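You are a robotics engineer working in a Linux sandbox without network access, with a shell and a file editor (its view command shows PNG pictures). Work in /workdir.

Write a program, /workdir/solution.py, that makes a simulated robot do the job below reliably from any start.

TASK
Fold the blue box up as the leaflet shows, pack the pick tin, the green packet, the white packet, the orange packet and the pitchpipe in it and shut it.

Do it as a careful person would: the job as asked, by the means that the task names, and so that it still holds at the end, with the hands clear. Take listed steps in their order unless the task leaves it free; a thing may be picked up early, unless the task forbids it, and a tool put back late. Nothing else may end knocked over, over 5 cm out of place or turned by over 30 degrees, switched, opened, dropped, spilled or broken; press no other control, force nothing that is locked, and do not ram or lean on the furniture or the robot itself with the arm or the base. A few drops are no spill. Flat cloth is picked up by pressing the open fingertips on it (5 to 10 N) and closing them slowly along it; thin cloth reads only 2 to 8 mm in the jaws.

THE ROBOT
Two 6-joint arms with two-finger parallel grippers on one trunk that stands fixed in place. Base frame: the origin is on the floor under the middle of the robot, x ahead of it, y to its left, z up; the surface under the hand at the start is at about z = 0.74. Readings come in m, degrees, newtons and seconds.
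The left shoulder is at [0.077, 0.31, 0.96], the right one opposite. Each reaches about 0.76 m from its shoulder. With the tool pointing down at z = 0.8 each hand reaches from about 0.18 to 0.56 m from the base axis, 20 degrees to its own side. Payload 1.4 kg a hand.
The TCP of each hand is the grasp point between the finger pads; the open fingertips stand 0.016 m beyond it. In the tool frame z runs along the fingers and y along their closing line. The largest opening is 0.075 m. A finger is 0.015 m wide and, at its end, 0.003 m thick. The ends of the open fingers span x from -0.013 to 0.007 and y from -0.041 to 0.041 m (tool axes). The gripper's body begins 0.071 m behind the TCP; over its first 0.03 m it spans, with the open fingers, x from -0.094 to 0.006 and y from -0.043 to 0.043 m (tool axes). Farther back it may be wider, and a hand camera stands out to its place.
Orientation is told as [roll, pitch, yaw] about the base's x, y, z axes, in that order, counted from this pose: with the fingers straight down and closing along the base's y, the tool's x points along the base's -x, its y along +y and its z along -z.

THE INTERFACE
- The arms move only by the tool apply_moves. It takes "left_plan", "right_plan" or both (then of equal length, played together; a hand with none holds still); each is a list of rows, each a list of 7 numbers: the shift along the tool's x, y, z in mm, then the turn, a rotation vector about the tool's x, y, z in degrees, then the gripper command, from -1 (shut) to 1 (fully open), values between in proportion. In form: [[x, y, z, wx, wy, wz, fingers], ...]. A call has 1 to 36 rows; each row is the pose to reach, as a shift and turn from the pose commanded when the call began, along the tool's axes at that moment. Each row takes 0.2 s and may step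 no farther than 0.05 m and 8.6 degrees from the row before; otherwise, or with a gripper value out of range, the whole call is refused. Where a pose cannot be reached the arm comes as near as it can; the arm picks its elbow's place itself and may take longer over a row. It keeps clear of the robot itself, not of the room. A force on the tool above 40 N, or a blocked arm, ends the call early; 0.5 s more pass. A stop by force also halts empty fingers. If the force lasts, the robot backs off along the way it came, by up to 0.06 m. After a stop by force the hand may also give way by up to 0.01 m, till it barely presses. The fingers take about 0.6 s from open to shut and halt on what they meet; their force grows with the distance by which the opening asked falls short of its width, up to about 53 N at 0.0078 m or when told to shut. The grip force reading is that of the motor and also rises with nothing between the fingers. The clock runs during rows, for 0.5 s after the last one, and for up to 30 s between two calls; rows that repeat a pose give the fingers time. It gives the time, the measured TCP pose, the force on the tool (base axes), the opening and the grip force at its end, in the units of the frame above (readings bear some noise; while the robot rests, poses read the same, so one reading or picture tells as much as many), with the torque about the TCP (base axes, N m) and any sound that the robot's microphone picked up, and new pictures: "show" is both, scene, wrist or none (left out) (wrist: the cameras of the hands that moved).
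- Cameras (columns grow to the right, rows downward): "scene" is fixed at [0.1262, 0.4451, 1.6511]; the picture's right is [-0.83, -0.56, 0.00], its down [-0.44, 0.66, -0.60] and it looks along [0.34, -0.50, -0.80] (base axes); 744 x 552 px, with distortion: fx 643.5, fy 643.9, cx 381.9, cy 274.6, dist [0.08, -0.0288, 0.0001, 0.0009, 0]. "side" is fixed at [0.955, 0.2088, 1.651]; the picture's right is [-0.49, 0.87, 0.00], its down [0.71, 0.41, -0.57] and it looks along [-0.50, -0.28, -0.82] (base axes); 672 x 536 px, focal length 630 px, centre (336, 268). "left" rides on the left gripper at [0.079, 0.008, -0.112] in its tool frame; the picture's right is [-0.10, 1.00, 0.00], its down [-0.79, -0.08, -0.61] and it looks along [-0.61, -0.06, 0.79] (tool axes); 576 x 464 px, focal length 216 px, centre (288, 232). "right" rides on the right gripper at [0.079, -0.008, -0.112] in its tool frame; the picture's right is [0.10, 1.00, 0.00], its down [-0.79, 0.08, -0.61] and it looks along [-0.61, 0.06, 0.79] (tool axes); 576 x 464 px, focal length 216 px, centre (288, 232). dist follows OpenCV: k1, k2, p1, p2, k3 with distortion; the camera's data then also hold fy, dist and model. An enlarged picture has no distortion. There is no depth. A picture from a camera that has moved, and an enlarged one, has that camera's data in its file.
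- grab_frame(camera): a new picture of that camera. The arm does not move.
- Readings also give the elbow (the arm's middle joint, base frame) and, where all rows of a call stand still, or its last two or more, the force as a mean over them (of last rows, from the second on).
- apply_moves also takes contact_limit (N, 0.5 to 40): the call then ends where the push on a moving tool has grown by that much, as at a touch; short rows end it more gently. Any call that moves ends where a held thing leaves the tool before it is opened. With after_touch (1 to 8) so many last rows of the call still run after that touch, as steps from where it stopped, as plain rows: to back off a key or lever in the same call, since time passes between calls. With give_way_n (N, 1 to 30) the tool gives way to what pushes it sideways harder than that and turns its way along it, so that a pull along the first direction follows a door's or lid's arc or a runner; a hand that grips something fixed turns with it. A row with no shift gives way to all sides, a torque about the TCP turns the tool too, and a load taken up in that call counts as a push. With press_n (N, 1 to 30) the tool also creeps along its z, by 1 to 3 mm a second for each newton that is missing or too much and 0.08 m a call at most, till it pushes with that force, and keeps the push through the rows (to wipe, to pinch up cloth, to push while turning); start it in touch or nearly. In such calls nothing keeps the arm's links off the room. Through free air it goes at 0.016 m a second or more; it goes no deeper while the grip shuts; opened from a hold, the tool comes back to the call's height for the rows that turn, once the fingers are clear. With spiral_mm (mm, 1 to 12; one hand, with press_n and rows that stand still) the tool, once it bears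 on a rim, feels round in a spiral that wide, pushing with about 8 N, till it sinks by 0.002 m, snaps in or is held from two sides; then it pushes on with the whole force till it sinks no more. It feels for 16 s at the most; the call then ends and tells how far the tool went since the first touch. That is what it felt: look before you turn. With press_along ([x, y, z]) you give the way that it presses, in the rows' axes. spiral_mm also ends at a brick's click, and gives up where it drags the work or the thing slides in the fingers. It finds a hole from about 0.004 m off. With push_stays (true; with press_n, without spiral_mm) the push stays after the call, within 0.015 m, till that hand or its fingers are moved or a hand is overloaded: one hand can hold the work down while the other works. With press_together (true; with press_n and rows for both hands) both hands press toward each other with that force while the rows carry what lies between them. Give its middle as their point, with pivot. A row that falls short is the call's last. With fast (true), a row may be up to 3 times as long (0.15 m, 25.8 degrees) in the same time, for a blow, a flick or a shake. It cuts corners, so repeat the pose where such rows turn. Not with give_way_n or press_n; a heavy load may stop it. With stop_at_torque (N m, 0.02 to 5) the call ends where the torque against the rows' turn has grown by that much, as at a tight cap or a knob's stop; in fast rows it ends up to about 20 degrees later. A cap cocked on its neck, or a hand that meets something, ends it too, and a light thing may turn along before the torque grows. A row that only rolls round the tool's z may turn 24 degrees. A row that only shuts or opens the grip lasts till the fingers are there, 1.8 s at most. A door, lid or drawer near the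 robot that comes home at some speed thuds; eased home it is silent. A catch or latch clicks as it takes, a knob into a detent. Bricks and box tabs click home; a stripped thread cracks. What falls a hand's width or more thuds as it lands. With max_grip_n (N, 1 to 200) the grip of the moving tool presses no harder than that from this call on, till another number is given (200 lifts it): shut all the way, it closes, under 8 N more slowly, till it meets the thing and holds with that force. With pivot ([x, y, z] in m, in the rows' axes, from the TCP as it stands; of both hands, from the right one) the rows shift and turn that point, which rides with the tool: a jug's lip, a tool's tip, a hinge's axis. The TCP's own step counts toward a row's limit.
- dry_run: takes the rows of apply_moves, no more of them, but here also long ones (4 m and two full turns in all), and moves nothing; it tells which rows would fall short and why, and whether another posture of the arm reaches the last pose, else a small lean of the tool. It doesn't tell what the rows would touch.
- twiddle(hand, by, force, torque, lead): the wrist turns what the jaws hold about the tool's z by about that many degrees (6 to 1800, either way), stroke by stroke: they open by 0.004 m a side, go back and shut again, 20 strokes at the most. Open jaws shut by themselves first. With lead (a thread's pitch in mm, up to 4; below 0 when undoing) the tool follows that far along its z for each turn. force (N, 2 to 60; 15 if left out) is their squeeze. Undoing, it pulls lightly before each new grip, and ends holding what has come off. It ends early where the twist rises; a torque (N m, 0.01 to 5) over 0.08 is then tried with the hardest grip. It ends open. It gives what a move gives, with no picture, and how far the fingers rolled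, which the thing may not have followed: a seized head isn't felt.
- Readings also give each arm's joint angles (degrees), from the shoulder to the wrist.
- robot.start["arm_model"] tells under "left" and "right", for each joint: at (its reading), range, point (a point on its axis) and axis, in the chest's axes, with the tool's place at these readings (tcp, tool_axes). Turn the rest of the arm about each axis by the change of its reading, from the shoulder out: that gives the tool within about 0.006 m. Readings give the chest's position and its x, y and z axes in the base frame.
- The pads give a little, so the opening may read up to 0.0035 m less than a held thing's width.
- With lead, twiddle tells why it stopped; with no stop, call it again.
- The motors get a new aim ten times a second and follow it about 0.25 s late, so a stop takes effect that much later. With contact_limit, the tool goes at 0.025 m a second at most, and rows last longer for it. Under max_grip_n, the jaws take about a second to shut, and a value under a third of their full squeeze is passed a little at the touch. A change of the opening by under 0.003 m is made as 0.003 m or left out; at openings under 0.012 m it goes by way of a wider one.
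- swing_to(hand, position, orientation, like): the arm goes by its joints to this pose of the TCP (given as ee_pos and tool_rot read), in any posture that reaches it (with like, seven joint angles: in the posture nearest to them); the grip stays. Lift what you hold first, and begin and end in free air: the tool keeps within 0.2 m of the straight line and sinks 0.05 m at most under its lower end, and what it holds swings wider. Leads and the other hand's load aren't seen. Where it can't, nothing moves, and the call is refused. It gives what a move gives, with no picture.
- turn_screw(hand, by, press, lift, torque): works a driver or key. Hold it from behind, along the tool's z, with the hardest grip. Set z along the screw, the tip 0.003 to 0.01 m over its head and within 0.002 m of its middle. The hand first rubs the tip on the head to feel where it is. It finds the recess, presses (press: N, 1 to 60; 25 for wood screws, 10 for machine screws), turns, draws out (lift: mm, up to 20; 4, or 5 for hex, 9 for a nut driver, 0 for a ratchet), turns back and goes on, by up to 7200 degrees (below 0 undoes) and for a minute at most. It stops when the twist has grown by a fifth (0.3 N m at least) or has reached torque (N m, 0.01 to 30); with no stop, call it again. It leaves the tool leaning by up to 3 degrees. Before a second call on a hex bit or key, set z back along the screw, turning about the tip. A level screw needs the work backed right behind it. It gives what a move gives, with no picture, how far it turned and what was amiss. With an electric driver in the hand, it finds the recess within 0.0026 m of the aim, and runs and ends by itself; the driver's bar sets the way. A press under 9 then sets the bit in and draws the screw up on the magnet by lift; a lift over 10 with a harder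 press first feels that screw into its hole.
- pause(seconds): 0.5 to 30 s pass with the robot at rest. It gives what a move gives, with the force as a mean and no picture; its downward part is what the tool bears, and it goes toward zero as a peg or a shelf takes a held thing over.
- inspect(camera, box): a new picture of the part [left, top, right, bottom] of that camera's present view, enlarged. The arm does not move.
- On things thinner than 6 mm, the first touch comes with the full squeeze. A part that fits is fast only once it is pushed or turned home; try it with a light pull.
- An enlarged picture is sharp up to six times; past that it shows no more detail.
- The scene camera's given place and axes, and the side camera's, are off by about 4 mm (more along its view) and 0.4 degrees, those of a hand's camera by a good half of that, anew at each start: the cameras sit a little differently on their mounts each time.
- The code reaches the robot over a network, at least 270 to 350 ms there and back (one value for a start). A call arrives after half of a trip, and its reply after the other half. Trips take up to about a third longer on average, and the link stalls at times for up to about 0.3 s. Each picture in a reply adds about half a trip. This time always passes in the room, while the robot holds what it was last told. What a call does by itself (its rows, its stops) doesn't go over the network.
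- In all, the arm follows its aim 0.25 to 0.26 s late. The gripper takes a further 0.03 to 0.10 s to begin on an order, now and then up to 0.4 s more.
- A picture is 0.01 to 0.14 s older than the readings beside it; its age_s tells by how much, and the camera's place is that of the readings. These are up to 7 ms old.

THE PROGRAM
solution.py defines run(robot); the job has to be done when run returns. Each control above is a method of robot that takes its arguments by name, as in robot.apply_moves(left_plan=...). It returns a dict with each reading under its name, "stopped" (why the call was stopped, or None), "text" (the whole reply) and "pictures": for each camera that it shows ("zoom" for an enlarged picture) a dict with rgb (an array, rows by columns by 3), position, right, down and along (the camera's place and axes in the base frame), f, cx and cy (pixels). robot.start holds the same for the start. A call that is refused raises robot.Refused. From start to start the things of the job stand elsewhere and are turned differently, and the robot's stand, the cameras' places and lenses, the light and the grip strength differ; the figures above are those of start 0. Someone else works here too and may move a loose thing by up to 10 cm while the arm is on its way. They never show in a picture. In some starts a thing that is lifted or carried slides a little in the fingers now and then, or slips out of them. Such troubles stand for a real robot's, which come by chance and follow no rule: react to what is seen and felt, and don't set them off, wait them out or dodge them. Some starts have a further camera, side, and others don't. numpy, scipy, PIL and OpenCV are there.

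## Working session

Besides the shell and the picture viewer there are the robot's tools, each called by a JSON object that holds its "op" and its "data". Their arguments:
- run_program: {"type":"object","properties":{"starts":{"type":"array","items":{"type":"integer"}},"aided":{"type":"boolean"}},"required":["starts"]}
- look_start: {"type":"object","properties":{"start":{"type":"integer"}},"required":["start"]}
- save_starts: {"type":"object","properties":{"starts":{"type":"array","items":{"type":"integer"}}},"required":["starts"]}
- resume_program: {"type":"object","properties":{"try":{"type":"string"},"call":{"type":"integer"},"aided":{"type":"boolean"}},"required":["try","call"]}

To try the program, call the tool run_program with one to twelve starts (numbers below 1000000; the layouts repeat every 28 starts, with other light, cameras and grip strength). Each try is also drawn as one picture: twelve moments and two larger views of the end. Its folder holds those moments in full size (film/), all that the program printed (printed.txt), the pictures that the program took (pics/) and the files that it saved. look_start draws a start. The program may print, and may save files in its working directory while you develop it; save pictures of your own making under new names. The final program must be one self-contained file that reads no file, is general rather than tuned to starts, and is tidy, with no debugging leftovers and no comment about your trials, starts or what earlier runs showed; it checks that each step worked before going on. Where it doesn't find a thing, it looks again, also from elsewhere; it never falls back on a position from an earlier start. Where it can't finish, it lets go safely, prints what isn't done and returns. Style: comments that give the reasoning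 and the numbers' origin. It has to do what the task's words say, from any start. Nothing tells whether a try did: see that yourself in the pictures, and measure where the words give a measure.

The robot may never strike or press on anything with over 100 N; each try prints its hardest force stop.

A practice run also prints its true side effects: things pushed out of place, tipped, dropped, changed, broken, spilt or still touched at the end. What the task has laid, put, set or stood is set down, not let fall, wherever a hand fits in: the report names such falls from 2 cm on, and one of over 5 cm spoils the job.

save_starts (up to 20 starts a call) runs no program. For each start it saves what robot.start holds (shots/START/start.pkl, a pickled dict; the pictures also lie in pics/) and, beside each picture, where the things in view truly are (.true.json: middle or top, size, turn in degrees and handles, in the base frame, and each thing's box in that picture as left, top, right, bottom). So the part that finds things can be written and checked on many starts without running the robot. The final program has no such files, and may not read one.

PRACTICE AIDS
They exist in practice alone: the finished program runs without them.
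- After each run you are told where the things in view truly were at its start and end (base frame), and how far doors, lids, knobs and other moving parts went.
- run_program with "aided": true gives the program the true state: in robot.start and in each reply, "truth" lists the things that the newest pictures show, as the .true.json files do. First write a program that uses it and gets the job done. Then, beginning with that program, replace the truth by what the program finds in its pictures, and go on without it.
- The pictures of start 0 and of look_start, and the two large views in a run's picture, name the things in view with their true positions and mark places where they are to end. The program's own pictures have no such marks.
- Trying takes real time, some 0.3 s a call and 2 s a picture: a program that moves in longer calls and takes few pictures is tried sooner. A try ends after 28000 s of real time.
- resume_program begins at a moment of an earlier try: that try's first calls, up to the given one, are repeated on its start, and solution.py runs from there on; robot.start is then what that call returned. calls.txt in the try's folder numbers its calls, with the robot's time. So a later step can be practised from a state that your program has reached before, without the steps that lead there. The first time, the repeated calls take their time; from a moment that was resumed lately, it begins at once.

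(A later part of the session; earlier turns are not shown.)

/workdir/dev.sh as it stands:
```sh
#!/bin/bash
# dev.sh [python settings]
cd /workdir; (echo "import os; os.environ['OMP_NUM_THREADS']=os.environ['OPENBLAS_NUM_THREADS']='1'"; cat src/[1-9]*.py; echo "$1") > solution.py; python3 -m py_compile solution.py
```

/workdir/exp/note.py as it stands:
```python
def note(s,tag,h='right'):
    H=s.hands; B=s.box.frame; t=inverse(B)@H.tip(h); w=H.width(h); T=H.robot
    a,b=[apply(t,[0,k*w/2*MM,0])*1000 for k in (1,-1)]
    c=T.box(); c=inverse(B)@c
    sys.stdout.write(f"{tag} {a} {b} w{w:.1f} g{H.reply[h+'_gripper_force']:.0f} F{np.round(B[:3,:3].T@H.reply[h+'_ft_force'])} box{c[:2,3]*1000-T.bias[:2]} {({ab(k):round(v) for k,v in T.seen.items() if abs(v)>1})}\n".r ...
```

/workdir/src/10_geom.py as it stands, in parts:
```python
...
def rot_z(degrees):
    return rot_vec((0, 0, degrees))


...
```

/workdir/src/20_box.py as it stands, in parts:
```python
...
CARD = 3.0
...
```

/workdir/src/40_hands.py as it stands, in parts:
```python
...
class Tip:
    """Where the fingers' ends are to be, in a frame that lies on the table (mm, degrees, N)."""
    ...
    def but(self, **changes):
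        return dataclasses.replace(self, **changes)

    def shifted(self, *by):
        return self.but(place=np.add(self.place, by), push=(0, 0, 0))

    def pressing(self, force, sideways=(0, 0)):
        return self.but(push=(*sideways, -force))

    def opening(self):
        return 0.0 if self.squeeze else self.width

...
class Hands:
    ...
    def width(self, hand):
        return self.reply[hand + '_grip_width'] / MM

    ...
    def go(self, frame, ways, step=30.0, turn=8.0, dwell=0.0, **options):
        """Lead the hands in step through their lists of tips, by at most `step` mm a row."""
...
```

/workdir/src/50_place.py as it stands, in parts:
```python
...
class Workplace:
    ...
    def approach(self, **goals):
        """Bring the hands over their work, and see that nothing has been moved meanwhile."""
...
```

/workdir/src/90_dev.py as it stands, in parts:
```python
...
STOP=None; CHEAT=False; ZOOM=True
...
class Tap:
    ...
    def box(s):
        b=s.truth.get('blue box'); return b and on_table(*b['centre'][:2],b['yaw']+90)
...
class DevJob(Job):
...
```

{"op": "resume_program", "data": {"try": "070_start4", "call": 68, "aided": true}}

```text
start 4: the program ran to its end; ended at 149 s after 36 calls; force stops 0; side effects: none; picture: runs/072_start4/film.png
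truly, at the start (base frame, m): blue box middle [0.386, -0.065, 0.741], turned -100.0 degrees; pick tin middle [0.33, 0.201, 0.748], turned -133.0 degrees; blue box inside top [0.388, -0.065, 0.743], turned -100.0 degrees; green packet middle [0.545, 0.166, 0.749], turned 96.0 degrees; white packet middle [0.426, 0.125, 0.748], turned -156.0 degrees; orange packet middle [0.357, -0.264, 0.75], turned 94.0 degrees; pitchpipe middle [0.432, -0.356, 0.748], turned 138.0 degrees; hand brush middle [0.405, 0.385, 0.889], turned -88.0 degrees; blue box right side middle [0.368, -0.173, 0.741], turned to 0.0 degrees (shut 90.0, open 0.0); blue box right front ear middle [0.272, -0.157, 0.741], turned to -0.0 degrees (shut 90.0, open 0.0); blue box right back ear middle [0.461, -0.189, 0.741], turned to 0.0 degrees (shut 90.0, open 0.0); blue box front wall middle [0.292, -0.049, 0.741], turned to -0.0 degrees (shut 90.0, open 0.0); blue box wall top middle [0.266, -0.044, 0.741], turned to -0.0 degrees (shut 90.0, open 0.0); blue box back wall middle [0.48, -0.081, 0.741], turned to -0.0 degrees (shut 90.0, open 0.0); blue box inner wall middle [0.24, -0.04, 0.741], turned to -0.0 degrees (shut 90.0, open 0.0); blue box right lid wing middle [0.555, -0.195, 0.741], turned to 0.0 degrees (shut 90.0, open 0.0)
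truly, at the end (base frame, m): blue box middle [0.42, -0.082, 0.742], turned -91.0 degrees; pick tin middle [0.33, 0.201, 0.748], turned -133.0 degrees; blue box inside top [0.421, -0.083, 0.743], turned -91.0 degrees; green packet middle [0.545, 0.166, 0.749], turned 96.0 degrees; white packet middle [0.426, 0.125, 0.748], turned -156.0 degrees; orange packet middle [0.357, -0.264, 0.75], turned 94.0 degrees; pitchpipe middle [0.432, -0.356, 0.748], turned 138.0 degrees; blue box inner wall middle [0.271, -0.081, 0.742], turned to -0.2 degrees (shut 90.0, open 0.0); blue box wall top middle [0.297, -0.081, 0.742], turned to 0.4 degrees (shut 90.0, open 0.0); blue box front wall middle [0.324, -0.081, 0.741], turned to 0.0 degrees (shut 90.0, open 0.0); blue box right front ear middle [0.321, -0.191, 0.744], turned to 0.1 degrees (shut 90.0, open 0.0); blue box right side middle [0.418, -0.193, 0.744], turned to 6.2 degrees (shut 90.0, open 0.0); blue box left front ear middle [0.324, 0.028, 0.745], turned to -0.0 degrees (shut 90.0, open 0.0); hand brush middle [0.405, 0.385, 0.889], turned -88.0 degrees; blue box left side middle [0.421, 0.027, 0.745], turned to 8.3 degrees (shut 90.0, open 0.0); blue box back wall middle [0.515, -0.084, 0.742], turned to -0.0 degrees (shut 90.0, open 0.0)
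truly, parts that move: blue box right side turns from 90 (shut) to 0 (open) degrees: 0 at the start, 0 to 6.2 on the way, 6.2 at the end; blue box right front ear turns from 90 (shut) to 0 (open) degrees: -0 at the start, -0 to 0.1 on the way, 0.1 at the end; blue box right back ear turns from 90 (shut) to 0 (open) degrees: 0 at the start, 0 to 0.1 on the way, 0.1 at the end; blue box front wall turns from 90 (shut) to 0 (open) degrees: -0 at the start, -0.1 to 0.1 on the way, 0 at the end; blue box wall top turns from 90 (shut) to 0 (open) degrees: -0 at the start, -0 to 0.9 on the way, 0.4 at the end; blue box back wall turns from 90 (shut) to 0 (open) degrees: -0 at the start, -0 to 0.1 on the way, -0 at the end; blue box inner wall turns from 90 (shut) to 0 (open) degrees: -0 at the start, -0.3 to -0 on the way, -0.2 at the end; blue box right lid wing turns from 90 (shut) to 0 (open) degrees: 0 at the start, 0 to 0 on the way, 0 at the end
11 20 5 [1.4 136.5  1.1] [0.9 62.4 8.2] w74.4 g2 F[4. 7. 5.] box[-0.1 -0.9] {}
land [1.4 135.4 -1.5] [0.6 61.7 1.1] w73.8 g0 F[2. 7. 18.] box[-0.1 -0.9] {}
grip [0.4 128.8 -1.7] [-0.1 62.5 0.1] w66.3 g13 F[-1. 6. 20.] box[-0.1 -0.9] {'ls': 2}
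rock [1.1 97.5 18. ] [1.2 64.  1.1] w37.5 g0 F[-1. 0. 13.] box[-0.1 -0.9] {'ls': 8}
dwell [1.3 70.  2.1] [1.3 70.  2.1] w0.0 g0 F[3. 1. 10.] box[-0.2 3.1] {'ls': 8}
up [0.6 139.9 93.6] [0.7 68.2 73.8] w74.4 g0 F[-0. -0. 0.] box[1. -4.9] {'ls': 8}
11 20 5 [-2.1 -58.9  9.1] [-1.6 -133.1  0.5] w74.7 g1 F[-2. -4. 4.] box[-0.4 -0.7] {'ls': 8}
land [-2.9 -59.1  1.7] [-2.4 -133.4  -1.2] w74.4 g0 F[-1. -2. 13.] box[-0.4 -0.7] {'ls': 8}
grip [-3.7 -62.6  1.1] [-3.2 -130.8  -0.6] w68.2 g13 F[4. -6. 19.] box[-0.4 -1.7] {'ls': 8}
rock [-4.4 -64.  3. ] [-5.2 -97.7 19.4] w37.5 g0 F[6. -1. 10.] box[-1.3 -2.7] {'ls': 8, 'rs': 6}
dwell [-7.9 -72.1  4.1] [-7.9 -72.1  4.1] w0.0 g17 F[-3. -4. 4.] box[-2.3 -5.7] {'ls': 8, 'rs': 6}
up [0.4 -68.3 71.4] [-0.1 -140.  91.3] w74.4 g0 F[5. 3. -1.] box[-4.4 1.2] {'ls': 8, 'rs': 6}
11 20 5 [-174.  -48.5  -0.2] [-100.  -48.8  8.2] w74.4 g1 F[-4. -1. 2.] box[-0.2 1.2] {'ls': 8, 'rs': 6}
land [-175.  -48.7  -0.4] [-100.7 -49.2  2.2] w74.4 g0 F[-6. 1. 13.] box[0.8 1.2] {'ls': 8, 'rs': 6}
grip [-172.7 -48.8  0.2] [-102.7 -49.2  1.8] w70.1 g10 F[-5. 3. 18.] box[-1.2 0.2] {'ls': 8, 'rs': 6}
rock [-146.8 -51.6  26.7] [-103.6 -49.9  4.2] w48.7 g0 F[-3. -0. 5.] box[-0.2 0.2] {'ls': 8, 'rs': 6}
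dwell [-120.9 -47.8  11.7] [-107.9 -46.9  5.7] w14.3 g0 F[0. 1. 0.] box[-0.2 1.2] {'ls': 8, 'rs': 6}
up [-178.2 -48.4  91. ] [-107.2 -48.  71.8] w73.5 g0 F[2. 2. -0.] box[2.8 0.2] {'ls': 8, 'rs': 6}
done
```

```bash
cd /workdir; cp exp/note.py exp/x6.py; cat >> exp/x6.py <<'E'
def exp(s):
    T=s.hands.robot; rows=[]
    for (G,P,A),(panel,edge,out,yaw,lean) in zip(VARS,(('left side',(0,133.2),(0,1),0,(0,0)),('right side',(0,-133.2),(0,-1),0,(0,0)))):
        out=np.array(out); f=int(np.sign(rot_z(yaw)[:2, 1] @ out)); ims=[]
        def shot(tag):
            note(s,tag); H=s.hands; p=np.array([0,f*H.width('right')/2-0,14.5])-[79,-8,-112]; R=np.array([[.1,1,0],[-.79,.08,-.61],[-.61,.06,.79]]); l=R@p; x,y=288+216*l[0]/l[2],232+216*l[1]/l[2]
            z=T.inspect(camera='right',box=[int(x-22),int(y-22),int(x+22),int(y+22)])['pictures']['zoom']['rgb']; ims.append(cv2.resize(np.asarray(z),(260,260),interpolation=cv2.INTER_AREA))
        def outer(rock,beyond,z=0): return Tip((*(edge+out*beyond),z),lean-rock*out,yaw,74,f)
        def inner(rock,width=72): return Tip((*(edge-out*76),CARD),lean-rock*out,yaw,width,-f,squeeze=True)
        s.approach(right=outer(-7,8,70)); s.go(right=[outer(-7,8,12)])
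        s.go(step=8,right=[outer(-7,8,2),outer(-7,8).pressing(3),outer(-7,-3).pressing(3,-2*out)])
        s.go(step=8,right=[outer(-2.5,-3).pressing(P-4)]); shot(f'{G}')
        s.hands.go(s.box.frame,{'right':[inner(-2.5).pressing(P-2,-A*out)]},dwell=.6,max_grip_n=G); shot('grip')
        for r in (4,10,16):
            s.go(right=[inner(r,71).pressing(P,-A*out)]); shot(r)
        s.hands.opening['right']=74
        s.hands.go(s.box.frame,{'right':[inner(16,74).but(squeeze=False).shifted(0,0,4)]},max_grip_n=200); s.go(right=[inner(15,74).but(squeeze=False).shifted(*(out*10),70)])
        rows.append(np.hstack(ims))
    cv2.imwrite('zoom.png',np.vstack(rows)[:,:,::-1])
VARS=[(11,18,2),(5,16,0)]
DevJob.exp=exp; DevJob.steps=lambda s:[s.exp]*20; STOP='exp'
E
./dev.sh "$(cat exp/x6.py)"
```

```text
(no output)
```

{"op": "resume_program", "data": {"try": "070_start4", "call": 68, "aided": true}}

```text
start 4: the program ran to its end; ended at 133 s after 36 calls; force stops 0; side effects: none; picture: runs/073_start4/film.png
truly, at the start (base frame, m): blue box middle [0.386, -0.065, 0.741], turned -100.0 degrees; pick tin middle [0.33, 0.201, 0.748], turned -133.0 degrees; blue box inside top [0.388, -0.065, 0.743], turned -100.0 degrees; green packet middle [0.545, 0.166, 0.749], turned 96.0 degrees; white packet middle [0.426, 0.125, 0.748], turned -156.0 degrees; orange packet middle [0.357, -0.264, 0.75], turned 94.0 degrees; pitchpipe middle [0.432, -0.356, 0.748], turned 138.0 degrees; hand brush middle [0.405, 0.385, 0.889], turned -88.0 degrees; blue box right side middle [0.368, -0.173, 0.741], turned to 0.0 degrees (shut 90.0, open 0.0); blue box right front ear middle [0.272, -0.157, 0.741], turned to -0.0 degrees (shut 90.0, open 0.0);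 blue box right back ear middle [0.461, -0.189, 0.741], turned to 0.0 degrees (shut 90.0, open 0.0); blue box front wall middle [0.292, -0.049, 0.741], turned to -0.0 degrees (shut 90.0, open 0.0); blue box wall top middle [0.266, -0.044, 0.741], turned to -0.0 degrees (shut 90.0, open 0.0); blue box back wall middle [0.48, -0.081, 0.741], turned to -0.0 degrees (shut 90.0, open 0.0); blue box inner wall middle [0.24, -0.04, 0.741], turned to -0.0 degrees (shut 90.0, open 0.0); blue box right lid wing middle [0.555, -0.195, 0.741], turned to 0.0 degrees (shut 90.0, open 0.0)
truly, at the end (base frame, m): blue box middle [0.417, -0.092, 0.742], turned -91.0 degrees; pick tin middle [0.33, 0.201, 0.748], turned -133.0 degrees; blue box inside top [0.419, -0.092, 0.743], turned -91.0 degrees; green packet middle [0.545, 0.166, 0.749], turned 96.0 degrees; white packet middle [0.426, 0.125, 0.748], turned -156.0 degrees; orange packet middle [0.357, -0.264, 0.75], turned 94.0 degrees; pitchpipe middle [0.432, -0.356, 0.748], turned 138.0 degrees; blue box right side middle [0.416, -0.202, 0.742], turned to 0.2 degrees (shut 90.0, open 0.0); blue box right back ear middle [0.511, -0.203, 0.742], turned to 0.1 degrees (shut 90.0, open 0.0); blue box right front ear middle [0.319, -0.201, 0.742], turned to 0.1 degrees (shut 90.0, open 0.0); blue box front wall middle [0.322, -0.091, 0.742], turned to -0.0 degrees (shut 90.0, open 0.0); blue box back wall middle [0.512, -0.093, 0.741], turned to 0.0 degrees (shut 90.0, open 0.0); blue box wall top middle [0.295, -0.09, 0.742], turned to -0.0 degrees (shut 90.0, open 0.0); blue box inner wall middle [0.269, -0.09, 0.742], turned to -0.0 degrees (shut 90.0, open 0.0); hand brush middle [0.405, 0.385, 0.889], turned -88.0 degrees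; blue box right lid wing middle [0.604, -0.193, 0.742], turned to 0.0 degrees (shut 90.0, open 0.0)
truly, parts that move: blue box right side turns from 90 (shut) to 0 (open) degrees: 0 at the start, 0 to 0.3 on the way, 0.2 at the end; blue box right front ear turns from 90 (shut) to 0 (open) degrees: -0 at the start, -0 to 0.1 on the way, 0.1 at the end; blue box right back ear turns from 90 (shut) to 0 (open) degrees: 0 at the start, 0 to 0.1 on the way, 0.1 at the end; blue box front wall turns from 90 (shut) to 0 (open) degrees: -0 at the start, -0 to -0 on the way, -0 at the end; blue box wall top turns from 90 (shut) to 0 (open) degrees: -0 at the start, -0 to -0 on the way, -0 at the end; blue box back wall turns from 90 (shut) to 0 (open) degrees: -0 at the start, -0 to 0.1 on the way, 0 at the end; blue box inner wall turns from 90 (shut) to 0 (open) degrees: -0 at the start, -0 to -0 on the way, -0 at the end; blue box right lid wing turns from 90 (shut) to 0 (open) degrees: 0 at the start, 0 to 0 on the way, 0 at the end
11 [1.7 132.7 -1.9] [1.3 58.9 1.1] w73.8 g0 F[4. 6. 16.] box[-0. -0.8] {}
grip [1.2 130.4 -1.9] [0.8 59.4 0.7] w71.0 g14 F[-1. 1. 16.] box[-0. -0.8] {}
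4 [1.7 129.2  5.2] [1.2 59.  0.1] w70.4 g11 F[3. 5. 19.] box[-0. -0.8] {'ls': 10}
10 [1.5 127.4 12.3] [1.1 58.7 0. ] w69.8 g6 F[3. 5. 20.] box[-0. -0.8] {'ls': 20}
16 [1.7 124.5 19. ] [1.3 58.9 0.3] w68.2 g9 F[2. 4. 19.] box[-0. -0.8] {'ls': 28}
5 [-2.5 -57.6  2. ] [-1.7 -131.7  -1.1] w74.1 g0 F[-1. -1. 10.] box[-0. -0.6] {'ls': 9}
grip [-2.2 -62.2  0.9] [-1.5 -131.3  -1.2] w69.1 g4 F[2. -1. 13.] box[-0.  0.4] {'ls': 9}
4 [-2.8 -62.4  1. ] [-2.2 -130.4  6.4] w68.2 g0 F[-1. -2. 15.] box[-0.  0.4] {'ls': 9}
10 [-2.4 -70.1  1.5] [-2.8 -112.3  8.6] w42.8 g0 F[-2. 0. 11.] box[-0.9 -4.6] {'ls': 9}
16 [-2.6 -81.1  3.4] [-2.8 -96.6  7.6] w16.1 g1 F[0. 1. 5.] box[-1.8 -13.6] {'ls': 9}
done
```

View /workdir/runs/073_start4/zoom.png

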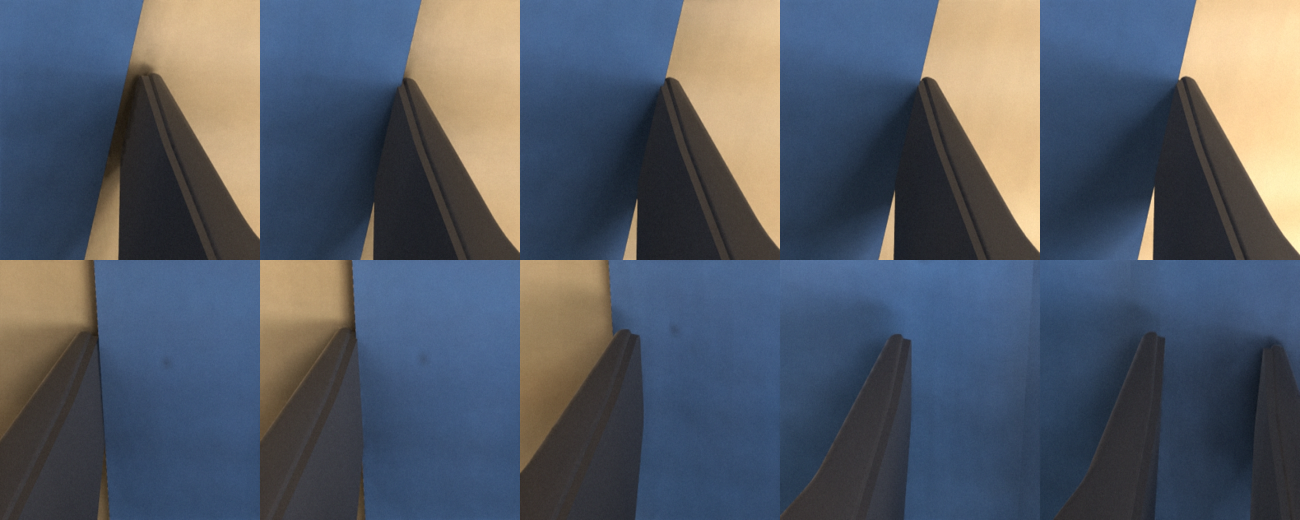

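```bash
cd /workdir && wc -l src/*.py && cat src/10_geom.py src/20_box.py
```

```text
   160 src/10_geom.py
   152 src/20_box.py
   455 src/30_vision.py
   248 src/40_hands.py
   452 src/50_place.py
   429 src/60_job.py
   116 src/90_dev.py
  2012 total
import collections
import contextlib
import dataclasses
import functools
import itertools
import math

import cv2
import numpy as np
from scipy.linalg import block_diag
from scipy.spatial.distance import cdist
from scipy.spatial.transform import Rotation

MM = 1e-3
TABLE = 0.74  # the height of the table's top
HANDS = ('left', 'right')
SIGN = {'left': 1, 'right': -1}
OTHER = {'left': 'right', 'right': 'left'}
TOOL_DOWN = np.diag([-1.0, 1.0, -1.0])  # the tool's axes at roll = pitch = yaw = 0


class Trouble(Exception):
    """A step did not work."""


class Slipped(Trouble):
    """What a hand held has left it."""


# --------------------------------------------------------------------------- geometry

def rot_vec(degrees):
    return cv2.Rodrigues(np.radians(np.asarray(degrees, float)))[0]


def rot_z(degrees):
    return rot_vec((0, 0, degrees))


def vec_rot(matrix):
    """The rotation vector of a matrix, in degrees."""
    spin = np.array([matrix[2, 1] - matrix[1, 2], matrix[0, 2] - matrix[2, 0], matrix[1, 0] - matrix[0, 1]])
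    sine = math.sqrt(spin @ spin) + 1e-12
    return spin / sine * math.degrees(math.atan2(sine, matrix.trace() - 1))


def pose(position=(0, 0, 0), axes=np.eye(3)):
    t = np.eye(4)
    t[:3, :3], t[:3, 3] = axes, position
    return t


def on_table(x, y, yaw=0.0):
    """A frame that lies on the table's top."""
    return pose((x, y, TABLE), rot_z(yaw))


def heading(t):
    return math.degrees(math.atan2(t[1, 0], t[0, 0]))


def inverse(t):
    return pose(-t[:3, :3].T @ t[:3, 3], t[:3, :3].T)


def apply(t, points):
    return np.asarray(points, float) @ t[:3, :3].T + t[:3, 3]


def turn_about(point, axis, degrees):
    r = rot_vec(np.multiply(axis, degrees))
    return pose(point - r @ point, r)


def unit(v):
    v = np.asarray(v, float)
    return v / np.linalg.norm(v, axis=-1, keepdims=True)


def wrap(degrees, period=360):
    return (degrees + period / 2) % period - period / 2


def blend(a, b, s):
    """The pose a share s of the way from a to b."""
    turn = vec_rot(a[:3, :3].T @ b[:3, :3])
    return pose(a[:3, 3] + s * (b[:3, 3] - a[:3, 3]), a[:3, :3] @ rot_vec(s * turn))


def gap(a, b):
    """Distance (m) and turn (degrees) between two poses."""
    return np.linalg.norm(a[:3, 3] - b[:3, 3]), np.linalg.norm(vec_rot(a[:3, :3].T @ b[:3, :3]))


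def rectangle(x0, x1, y0, y1):
    return np.array([(x0, y0, 0), (x1, y0, 0), (x1, y1, 0), (x0, y1, 0)], float)


def distances(blocks, spheres):
    """How far each sphere (x, y, z, radius) is from the nearest block (frame, low, high)."""
    frames, low, high = map(np.array, zip(*blocks))
    local = (spheres[:, :3] - frames[:, None, :3, 3]) @ frames[:, :3, :3]
    beyond = np.maximum(low[:, None] - local, local - high[:, None])
    signed = np.linalg.norm(np.maximum(beyond, 0), axis=2) + np.minimum(beyond.max(2), 0)
    return signed.min(0) - spheres[:, 3]


def read_pose(reply, hand):
    axes = Rotation.from_euler('xyz', reply[hand + '_tool_rot'], degrees=True).as_matrix()
    return pose(reply[hand + '_ee_pos'], axes @ TOOL_DOWN)


class Chain:
    """One arm's kinematics, from robot.start['arm_model'] (its third joint is a dummy)."""
    USED = [0, 1, 3, 4, 5, 6]

    def __init__(self, start, hand):
        model = start['arm_model'][hand]
        chest = pose(start['chest position'], np.array(start['chest axes']).T)
        self.at = np.array(model['at'])[self.USED]
        self.low, self.high = np.array(model['range'])[self.USED].T
        self.low[2] = 12  # with its elbow straighter than this, an arm no longer gives way to a touch
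        self.points = apply(chest, np.array(model['point'])[self.USED])
        self.axes = unit(np.array(model['axis'])[self.USED] @ chest[:3, :3].T)
        axes = Rotation.from_matrix(np.array(model['tool_axes']).T).as_matrix()
        self.tool = chest @ pose(model['tcp'], axes)
        # A joint's motion is the exponential of its twist, which Rodrigues' formula gives.
        self.twists = np.zeros((6, 4, 4))
        self.twists[:, :3, :3] = np.cross(np.eye(3), self.axes[:, None])
        self.twists[:, :3, 3] = np.cross(self.points, self.axes)

    def forward(self, q):
        """The tool's pose, and a point and the direction of each joint's axis."""
        angles = np.radians(q - self.at)[:, None, None]
        turns = np.eye(4) + np.sin(angles) * self.twists + (1 - np.cos(angles)) * (self.twists @ self.twists)
        links = np.array(list(itertools.accumulate(turns, np.matmul)))
        points = (links[:, :3, :3] @ self.points[..., None])[..., 0] + links[:, :3, 3]
        return links[-1] @ self.tool, points, (links[:, :3, :3] @ self.axes[..., None])[..., 0]

    def guess(self, goal):
        """A posture near the one for this pose: the arm turned toward it, the wrist rolled."""
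        toward = goal[:3, 3] - 0.2 * goal[:3, 2] - self.points[0]
        swing = math.degrees(math.atan2(toward[1], toward[0]))
        yaw = math.degrees(math.atan2(-goal[0, 1], goal[1, 1]))
        return np.array([swing, 35, 110, 25, 90, np.clip(wrap(swing - yaw), -110, 110)])

    def solve(self, goal, q, margin=2.0):
        """Joint angles for a pose by damped least squares, and whether they reach it."""
        q = np.array(q, float)
        for _ in range(20):
            t, points, axes = self.forward(q)
            turn = np.radians(vec_rot(goal[:3, :3] @ t[:3, :3].T))
            error = np.r_[goal[:3, 3] - t[:3, 3], 0.2 * turn]
            if np.linalg.norm(error) < 1e-4:
                return q, True
            jac = np.vstack([np.cross(axes, t[:3, 3] - points).T, 0.2 * axes.T])
            step = np.degrees(np.linalg.solve(jac.T @ jac + 1e-5 * np.eye(6), jac.T @ error))
            step *= min(1.0, 25 / np.abs(step).max())
            q = np.clip(q + step, self.low + margin, self.high - margin)
        return q, False


# --------------------------------------------------------------------------- the box

# The blank in its own frame, in mm, measured in rectified close-ups: the origin is on the table
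# under the floor's middle, x points to the lid, y to the left. The creases lie in the middle of
# the card's thickness. A panel is (parent, point on its crease, the crease's direction, outline);
# a positive angle lifts it off the table. The floor's own angle is its tilt about the back crease.
CARD = 3.0
Panel = collections.namedtuple('Panel', 'parent point axis outline')


def make_panels():
    def both_halves(half):
        return half + [(x, -y) for x, y in reversed(half)]

    panels = {
        'floor': (None, (71.5, 0), (0, 1), both_halves([(-71.5, 86.5), (71.5, 86.5)])),
        'front': ('floor', (-71.5, 0), (0, 1), both_halves([(-118.6, 87.5), (-71.5, 87.5)])),
        'top': ('front', (-118.6, 0), (0, 1), both_halves([(-125.3, 83.4), (-118.6, 83.4)])),
        'inner': ('top', (-125.3, 0), (0, 1), both_halves(
            [(-170.7, 29), (-173.7, 31), (-173.7, 63), (-170.7, 65), (-170.7, 80.4), (-125.3, 83.2)])),
        'back': ('floor', (71.5, 0), (0, -1), both_halves([(71.5, 86.5), (119, 86.5)])),
        'lid': ('back', (119, 0), (0, -1), both_halves([(119, 81.8), (251.5, 81.8)])),
        'flap': ('lid', (251.5, 0), (0, -1), both_halves([(251.5, 76.5), (289.9, 65)])),
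    }
    for side, s in (('left', 1), ('right', -1)):
        def mirrored(points):
            return [(x, s * y) for x, y in points][::s]

        panels[side + ' side'] = ('floor', (0, s * 86.5), (s, 0), mirrored(
            [(-69, 86.5), (-69, 133.2), (69, 133.2), (69, 86.5)]))
        panels[side + ' front ear'] = (side + ' side', (-68, 0), (0, 1), mirrored(
            [(-128.4, 89.4), (-128.4, 121), (-108.3, 131.4), (-68, 131.4), (-68, 89.4)]))
        panels[side + ' back ear'] = (side + ' side', (68, 0), (0, -1), mirrored(
            [(68, 89.4), (68, 131.4), (103, 131.4), (122.4, 121), (122.4, 89.4)]))
        panels[side + ' wing'] = ('lid', (0, s * 81.8), (s, 0), mirrored(
            [(125, 81.8), (126.8, 90.3), (131.6, 97.4), (140.2, 104.8), (151.6, 112.4),
             (167.5, 120.3), (229.4, 120.3), (244.3, 81.8)]))
    return {name: Panel(parent, np.array([*point, CARD / 2]) * MM, np.array([*axis, 0.0]),
                        np.array(outline, float) * MM)
            for name, (parent, point, axis, outline) in panels.items()}


PANELS = make_panels()
SLOTS = [np.array([(-67, s * 29), (-62.8, s * 29), (-62.8, s * 66), (-67, s * 66)])[::s] * MM
         for s in (1, -1)]


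def panel_poses(angles):
    """For each panel, the motion from its place in the flat blank to its folded place."""
    poses = {}
    for name, (parent, point, axis, _) in PANELS.items():
        poses[name] = poses.get(parent, np.eye(4)) @ turn_about(point, axis, angles.get(name, 0.0))
    return poses


def carried_by(name):
    """A panel and all those that hang on it."""
    return [name] + [n for child, panel in PANELS.items() if panel.parent == name
                     for n in carried_by(child)]


def on_panel(name, angles, x, y, off):
    """Where the blank's point (x, y) goes, taken `off` out from the panel's outer face (mm)."""
    return apply(panel_poses(angles)[name], np.array([x, y, -off]) * MM) / MM


def inside(outline, xy):
    """Which points lie within an outline (crossing count)."""
    a, b = outline, np.roll(outline, -1, 0)
    x, y = xy[..., 0, None], xy[..., 1, None]
    crossing = a[:, 0] + (y - a[:, 1]) * (b[:, 0] - a[:, 0]) / (b[:, 1] - a[:, 1] + 1e-12)
    return (((a[:, 1] > y) != (b[:, 1] > y)) & (x < crossing)).sum(-1) % 2 == 1


def rim_samples(spacing=0.004):
    """Points along each panel's rim: (points, outward directions, is it a cut and not a crease)."""
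    rims = {}
    for name, (*_, outline) in PANELS.items():
        points, outward = [], []
        for loop in [outline] + (SLOTS if name == 'floor' else []):
            for a, b in zip(loop, np.roll(loop, -1, 0)):
                n = int(np.linalg.norm(b - a) / spacing)
                points += [a + (b - a) * (i + 0.5) / n for i in range(n)]
                outward += [unit([a[1] - b[1], b[0] - a[0]])] * n
        points, outward = np.array(points), np.array(outward)
        beyond = points + 0.0012 * outward
        crease = np.any([inside(other.outline, beyond) for key, other in PANELS.items()
                         if key != name and key != 'floor'], 0)
        if name != 'floor':
            crease |= inside(PANELS['floor'].outline, beyond)
        zeros = np.zeros((len(points), 1))
        rims[name] = np.hstack([points, zeros + CARD / 2 * MM]), np.hstack([outward, zeros]), ~crease
    return rims


RIMS = rim_samples()


@dataclasses.dataclass(frozen=True)
class Box:
    """Where the box lies and how far each crease is folded."""
    frame: np.ndarray
    angles: dict

    def folded(self, angles):
        return Box(self.frame, {**self.angles, **angles})

    def poses(self):
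        return {name: self.frame @ t for name, t in panel_poses(self.angles).items()}

    def outlines(self):
        return [apply(t, np.insert(PANELS[name].outline, 2, CARD / 2 * MM, axis=1))
                for name, t in self.poses().items()]

    def blocks(self):
        return [(t, [*PANELS[name].outline.min(0), 0], [*PANELS[name].outline.max(0), CARD * MM])
                for name, t in self.poses().items()]


# --------------------------------------------------------------------------- the things to pack

@dataclasses.dataclass(frozen=True)
class Thing:
    """Sizes in mm. Its frame lies under its middle, with x along its longer side."""
    name: str
    colour: str
    size: tuple
    slot: tuple  # its place on the box's floor: x, y and turn
    round: bool = False

    def footprint(self, margin=0.0):
        x, y = self.size[0] / 2 + margin, self.size[1] / 2 + margin
        if self.round:
            return np.array([rot_z(a) @ [x, 0, 0] for a in range(0, 360, 15)]) * MM
        return rectangle(-x, x, -y, y) * MM

    def block(self, frame):
        x, y, z = np.array(self.size) * MM
        return frame, [-x / 2, -y / 2, 0], [x / 2, y / 2, z]


# The slots make two rows. They leave 7 mm or more between the things and to where the flap, the
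# wings and the ears come to stand, and 17 mm for the fingers.
THINGS = [
    Thing('pick tin', 'red', (58, 42, 17), (38, 37, 90)),
    Thing('green packet', 'green', (56, 36, 18), (-22, 49, 0)),
    Thing('white packet', 'white', (62, 26, 17), (-21, 1, 0)),
    Thing('orange packet', 'orange', (48, 38, 20), (-26, -48, 0)),
    Thing('pitchpipe', 'black', (52, 52, 17), (33, -40, 0), round=True),
]
```

```bash
cd /workdir && cat src/40_hands.py
```

```text
# --------------------------------------------------------------------------- the hands

TIP = pose([0, 0, 14.5 * MM])  # the fingers' ends, seen from the TCP
OPEN = 75.0
# N m per radian, from how far each joint gives way while a hand presses on the table.
STIFFNESS = np.array([260, 350, 200, 48, 15, 11.0])
# The hand's shape in mm from the fingers' ends, measured in close-ups. A finger thickens toward
# its root, and its edge on the tool's -x side slants at 43 degrees.
FINGER = np.array([(0, 2.5), (22, 6), (30, 7), (40, 11), (60, 20), (72, 24)])
PALM = np.array([(x, y, -100, 18) for x in (-77, -45, -12) for y in (-27, 0, 27)]
                + [(-44, 0, -135, 32), (-44, 0, -170, 32)]  # the neck
                + [(x, 0, -145, 12) for x in (0, 20, 40, 60)] + [(82, 0, -135, 22)])  # the camera
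BEAM = (np.eye(4), (-0.2, -0.5, 0), (0.165, 0.5, 0.857))  # the part of the robot that it keeps off


def finger_face(spacing):
    """Points over a finger's outer face: (x, thickness, z)."""
    return np.array([(x, np.interp(depth, *FINGER.T), -depth) for depth in np.arange(0, 73, spacing)
                     for x in np.linspace(-6 - 0.93 * depth, 6, 2 + int(depth / (spacing + 4)))])


FINE_FACE, COARSE_FACE = finger_face(2), finger_face(12)


def first_free(ways):
    """The first of some (lack of room, ...) that lacks next to none, or else the least bad one."""
    tried = []
    for way in ways:
        if way[0] < 0.003:
            return way
        tried.append(way)
    return min(tried, key=lambda way: way[0])


@dataclasses.dataclass(frozen=True)
class Tip:
    """Where the fingers' ends are to be, in a frame that lies on the table (mm, degrees, N)."""
    place: tuple
    lean: tuple = (0, 0)  # how far the wrist leans toward the frame's x and y
    yaw: float = 0.0  # at 0 the fingers close along y, and the camera stands out toward -x
    width: float = 0.0
    finger: int = 0  # place is that of the pad on the tool's +y or -y side; 0: midway between them
    push: tuple = (0, 0, 0)  # on the work
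    squeeze: bool = False  # the jaws are told to shut, and `width` is that of what they hold
    carry: np.ndarray = dataclasses.field(default_factory=pose)  # moves the frame, hand and all

    def but(self, **changes):
        return dataclasses.replace(self, **changes)

    def shifted(self, *by):
        return self.but(place=np.add(self.place, by), push=(0, 0, 0))

    def pressing(self, force, sideways=(0, 0)):
        return self.but(push=(*sideways, -force))

    def opening(self):
        return 0.0 if self.squeeze else self.width

    def pose(self, frame):
        nod, tilt, _ = rot_z(-self.yaw) @ [*self.lean, 0]
        axes = rot_z(self.yaw) @ rot_vec((-tilt, 0, 0)) @ rot_vec((0, nod, 0)) @ TOOL_DOWN
        middle = self.place - axes[:, 1] * self.finger * self.width / 2
        return frame @ self.carry @ pose(middle * MM, axes)


class Hands:
    """Moves the hands to true poses: it allows for the joints' offsets and for their softness."""

    def __init__(self, robot):
        self.robot, self.reply = robot, robot.start
        self.chain = {h: Chain(robot.start, h) for h in HANDS}
        self.offset = {h: np.zeros(6) for h in HANDS}
        self.aim = {h: read_pose(robot.start, h) for h in HANDS}
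        self.opening = {h: self.width(h) for h in HANDS}
        self.clicks = 0

    def width(self, hand):
        return self.reply[hand + '_grip_width'] / MM

    def joints(self, hand):
        """The joint angles as read, made exact from the finer reading of the pose."""
        coarse = np.array(self.reply[hand + '_joint angles'])[Chain.USED]
        return self.chain[hand].solve(read_pose(self.reply, hand), coarse, margin=-20)[0]

    def links(self, hand):
        return self.chain[hand].forward(self.joints(hand) + self.offset[hand])

    def tip(self, hand):
        return self.links(hand)[0] @ TIP

    def posture(self, hand, tip, frame, ease=0):
        """The joint readings that give this tip, or None where the arm doesn't reach it.

        To get there the wrist may lean toward the shoulder by up to `ease` degrees more."""
        chain = self.chain[hand]
        toward = unit((apply(inverse(frame @ tip.carry), chain.points[0]) / MM - tip.place)[:2])
        for more in range(0, ease + 1, 3):
            goal = tip.but(lean=tip.lean + more * toward).pose(frame)
            q, reached = chain.solve(goal @ inverse(TIP), chain.guess(goal), margin=-3)
            _, points, axes = chain.forward(q)
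            levers = np.cross(axes, apply(goal, [0, tip.finger * tip.width / 2 * MM, 0]) - points)
            q += np.degrees(levers @ (frame[:3, :3] @ tip.push) / STIFFNESS) - self.offset[hand]
            if reached and np.all((q > chain.low + 2.5) & (q < chain.high - 2.5)):
                return q
        return None

    def needed_posture(self, hand, tip, frame, ease):
        q = self.posture(hand, tip, frame, ease)
        if q is None:
            raise Trouble(f'the {hand} hand does not reach {np.round(tip.pose(frame)[:3, 3], 3)}')
        return q

    def body(self, hand, q, width):
        """Spheres (x, y, z, radius) that fill a hand, its wrist's motors and its forearm."""
        tool, points, axes = self.chain[hand].forward(q + self.offset[hand])
        x, thick, z = COARSE_FACE.T
        local = np.vstack([np.c_[x, s * (width + thick) / 2, z, thick / 2] for s in (1, -1)] + [PALM])
        arm = [(*(points[4] - 0.02 * axes[4]), 0.042), (*points[3], 0.046)]
        arm += [(*(points[3] + k / 4 * (points[2] - points[3])), 0.036) for k in (1, 2, 3, 4)]
        return np.vstack([np.c_[apply(tool @ TIP, local[:, :3] * MM), local[:, 3] * MM], arm])

    def clearance(self, state, blocks):
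        """For each sphere of both arms, the way to the nearest block or to the other arm."""
        left, right = (self.body(h, state[h][:6], state[h][6]) for h in HANDS)
        # The robot itself wants its arms 15 mm farther apart than they need be.
        apart = cdist(left[:, :3], right[:, :3]) - left[:, 3:] - right[:, 3] - 0.015
        return np.minimum(distances(blocks, np.vstack([left, right])), np.r_[apart.min(1), apart.min(0)])

    def raised(self, hand, state, height):
        """A hand's joints and opening with its tool lifted to a height, or as near as it goes."""
        tool = self.chain[hand].forward(state[:6])[0]
        if tool[2, 3] >= height:
            return state
        tool[2, 3] = height
        return np.r_[self.chain[hand].solve(tool, state[:6], margin=4)[0], state[6]]

    def states_between(self, start, end):
        """States from one to another, in steps that are short enough for a row."""
        count = 1
        for h in HANDS:
            tools = [self.chain[h].forward(q)[0] for q in np.linspace(start[h][:6], end[h][:6], 4)]
            shift, turn = np.max([gap(a, b) for a, b in zip(tools, tools[1:])], 0)
            count = max(count, math.ceil(3 * shift / 0.035), math.ceil(3 * turn / 7.5))
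        return [{h: start[h] + (end[h] - start[h]) * (k + 1) / count for h in HANDS}
                for k in range(count)]

    def travel(self, frame, goals, blocks):
        """Bring hands to their tips through free air: by the lowest way that stays 20 mm off
        everything (or as far off as its ends are), together or one after the other."""
        start = {h: np.r_[self.joints(h), self.width(h)] for h in HANDS}
        end = {**start, **{h: np.r_[self.needed_posture(h, tip, frame, 45), tip.width]
                           for h, tip in goals.items()}}
        need = np.minimum(self.clearance(start, blocks), self.clearance(end, blocks)).clip(None, 0.02)

        def leg(group, state):
            """Ways for some hands at rising heights, each with the room that it lacks."""
            for height in (0, 0.87, 0.93, 1.02):
                states = [state]
                for ends, level in ((start, height), (end, height), (end, 0)):
                    via = {**state, **{h: self.raised(h, ends[h], level) for h in group}}
                    states += self.states_between(states[-1], via)
                yield max((need - self.clearance(s, blocks)).max() for s in states), group, states[1:]

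        def route(order):
            legs = []
            for group in order:
                legs.append(first_free(leg(group, legs[-1][2][-1] if legs else start)))
            return max(lack for lack, _, _ in legs), legs

        orders = [[tuple(goals)]] + ([[(h,), (OTHER[h],)] for h in HANDS] if len(goals) > 1 else [])
        lack, legs = first_free(map(route, orders))
        if lack > 0.018:
            raise Trouble('there is no free way for the hands')
        for _, group, states in legs:
            self.play({h: [(self.chain[h].forward(s[h][:6])[0], s[h][6]) for s in states]
                       for h in group})
        for h in HANDS:
            self.confirm_aim(h)

    def go(self, frame, ways, step=30.0, turn=8.0, dwell=0.0, **options):
        """Lead the hands in step through their lists of tips, by at most `step` mm a row."""
        rows = {h: [] for h in ways}
        last = {h: (self.aim[h], self.opening[h]) for h in ways}
        for k in range(max(map(len, ways.values()))):
            tips = {h: way[min(k, len(way) - 1)] for h, way in ways.items()}
            goal = {h: (self.chain[h].forward(self.needed_posture(h, tip, frame, 12))[0], tip.opening())
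                    for h, tip in tips.items()}
            count = 1
            for h in ways:
                shift, angle = gap(last[h][0] @ TIP, goal[h][0] @ TIP)
                # The jaws close by some 25 mm in a row's time; 15 leaves them a reserve.
                count = max(count, shift / MM / step, angle / turn,
                            abs(goal[h][1] - last[h][1]) / min(step, 15))
            for share in np.arange(1, math.ceil(count) + 1) / math.ceil(count):
                for h in ways:
                    (a, wide_a), (b, wide_b) = last[h], goal[h]
                    rows[h].append((blend(a, b, share), wide_a + share * (wide_b - wide_a)))
            last = goal
        self.play({h: r + [r[-1]] * round(dwell / 0.2) for h, r in rows.items()}, **options)

    def grip(self, hand, width, force=200):
        self.play({hand: [(self.aim[hand], width)] * 3}, max_grip_n=force)

    def rise(self, height):
        """Lift both hands straight up, where they are below this height."""
        rows = {}
        for h in HANDS:
            state = self.raised(h, np.r_[self.joints(h), self.opening[h]], height)
            goal = self.chain[h].forward(state[:6])[0]
            rows[h] = [(blend(self.aim[h], goal, k / 10), self.opening[h]) for k in range(1, 11)]
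        self.play(rows)
        for h in HANDS:
            self.confirm_aim(h)

    def confirm_aim(self, hand):
        """Rows count from the pose last commanded, which a call that fell short leaves in doubt. In
        free air a hand rests within 4 mm of it; if this one doesn't, its aim is set anew."""
        here = read_pose(self.reply, hand)
        shift, turn = gap(self.aim[hand], here)
        if shift > 0.006 or turn > 2:
            self.aim[hand] = here
            with contextlib.suppress(self.robot.Refused):
                self.reply = self.robot.swing_to(
                    hand=hand, position=self.reply[hand + '_ee_pos'], orientation=self.reply[hand + '_tool_rot'],
                    like=self.reply[hand + '_joint angles'])

    def play(self, rows, **options):
        """Send rows of (pose, opening), 36 a call."""
        for first in range(0, len(next(iter(rows.values()))), 36):
            plans = {}
            for h in rows:
                steps = [(inverse(self.aim[h]) @ t, w) for t, w in rows[h][first:first + 36]]
                plans[h + '_plan'] = [[*(t[:3, 3] / MM).tolist(), *vec_rot(t[:3, :3]).tolist(),
                                       float(np.clip(2 * w / OPEN - 1, -1, 1))] for t, w in steps]
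            try:
                self.reply = self.robot.apply_moves(**plans, **options)
            except self.robot.Refused as refusal:
                raise Trouble(f'a move was refused: {refusal}') from None
            for h in rows:
                self.aim[h], self.opening[h] = rows[h][first:first + 36][-1]
            self.clicks += self.reply['text'].count('click')
            stop = self.reply['stopped']
            if stop or 'out of reach' in self.reply['text']:
                # A stop puts the aims of both arms where the arms are.
                self.aim.update({h: read_pose(self.reply, h) for h in (HANDS if stop else rows)})
                raise Slipped(stop) if stop and 'left the tool' in stop else Trouble(stop or 'out of reach')
```

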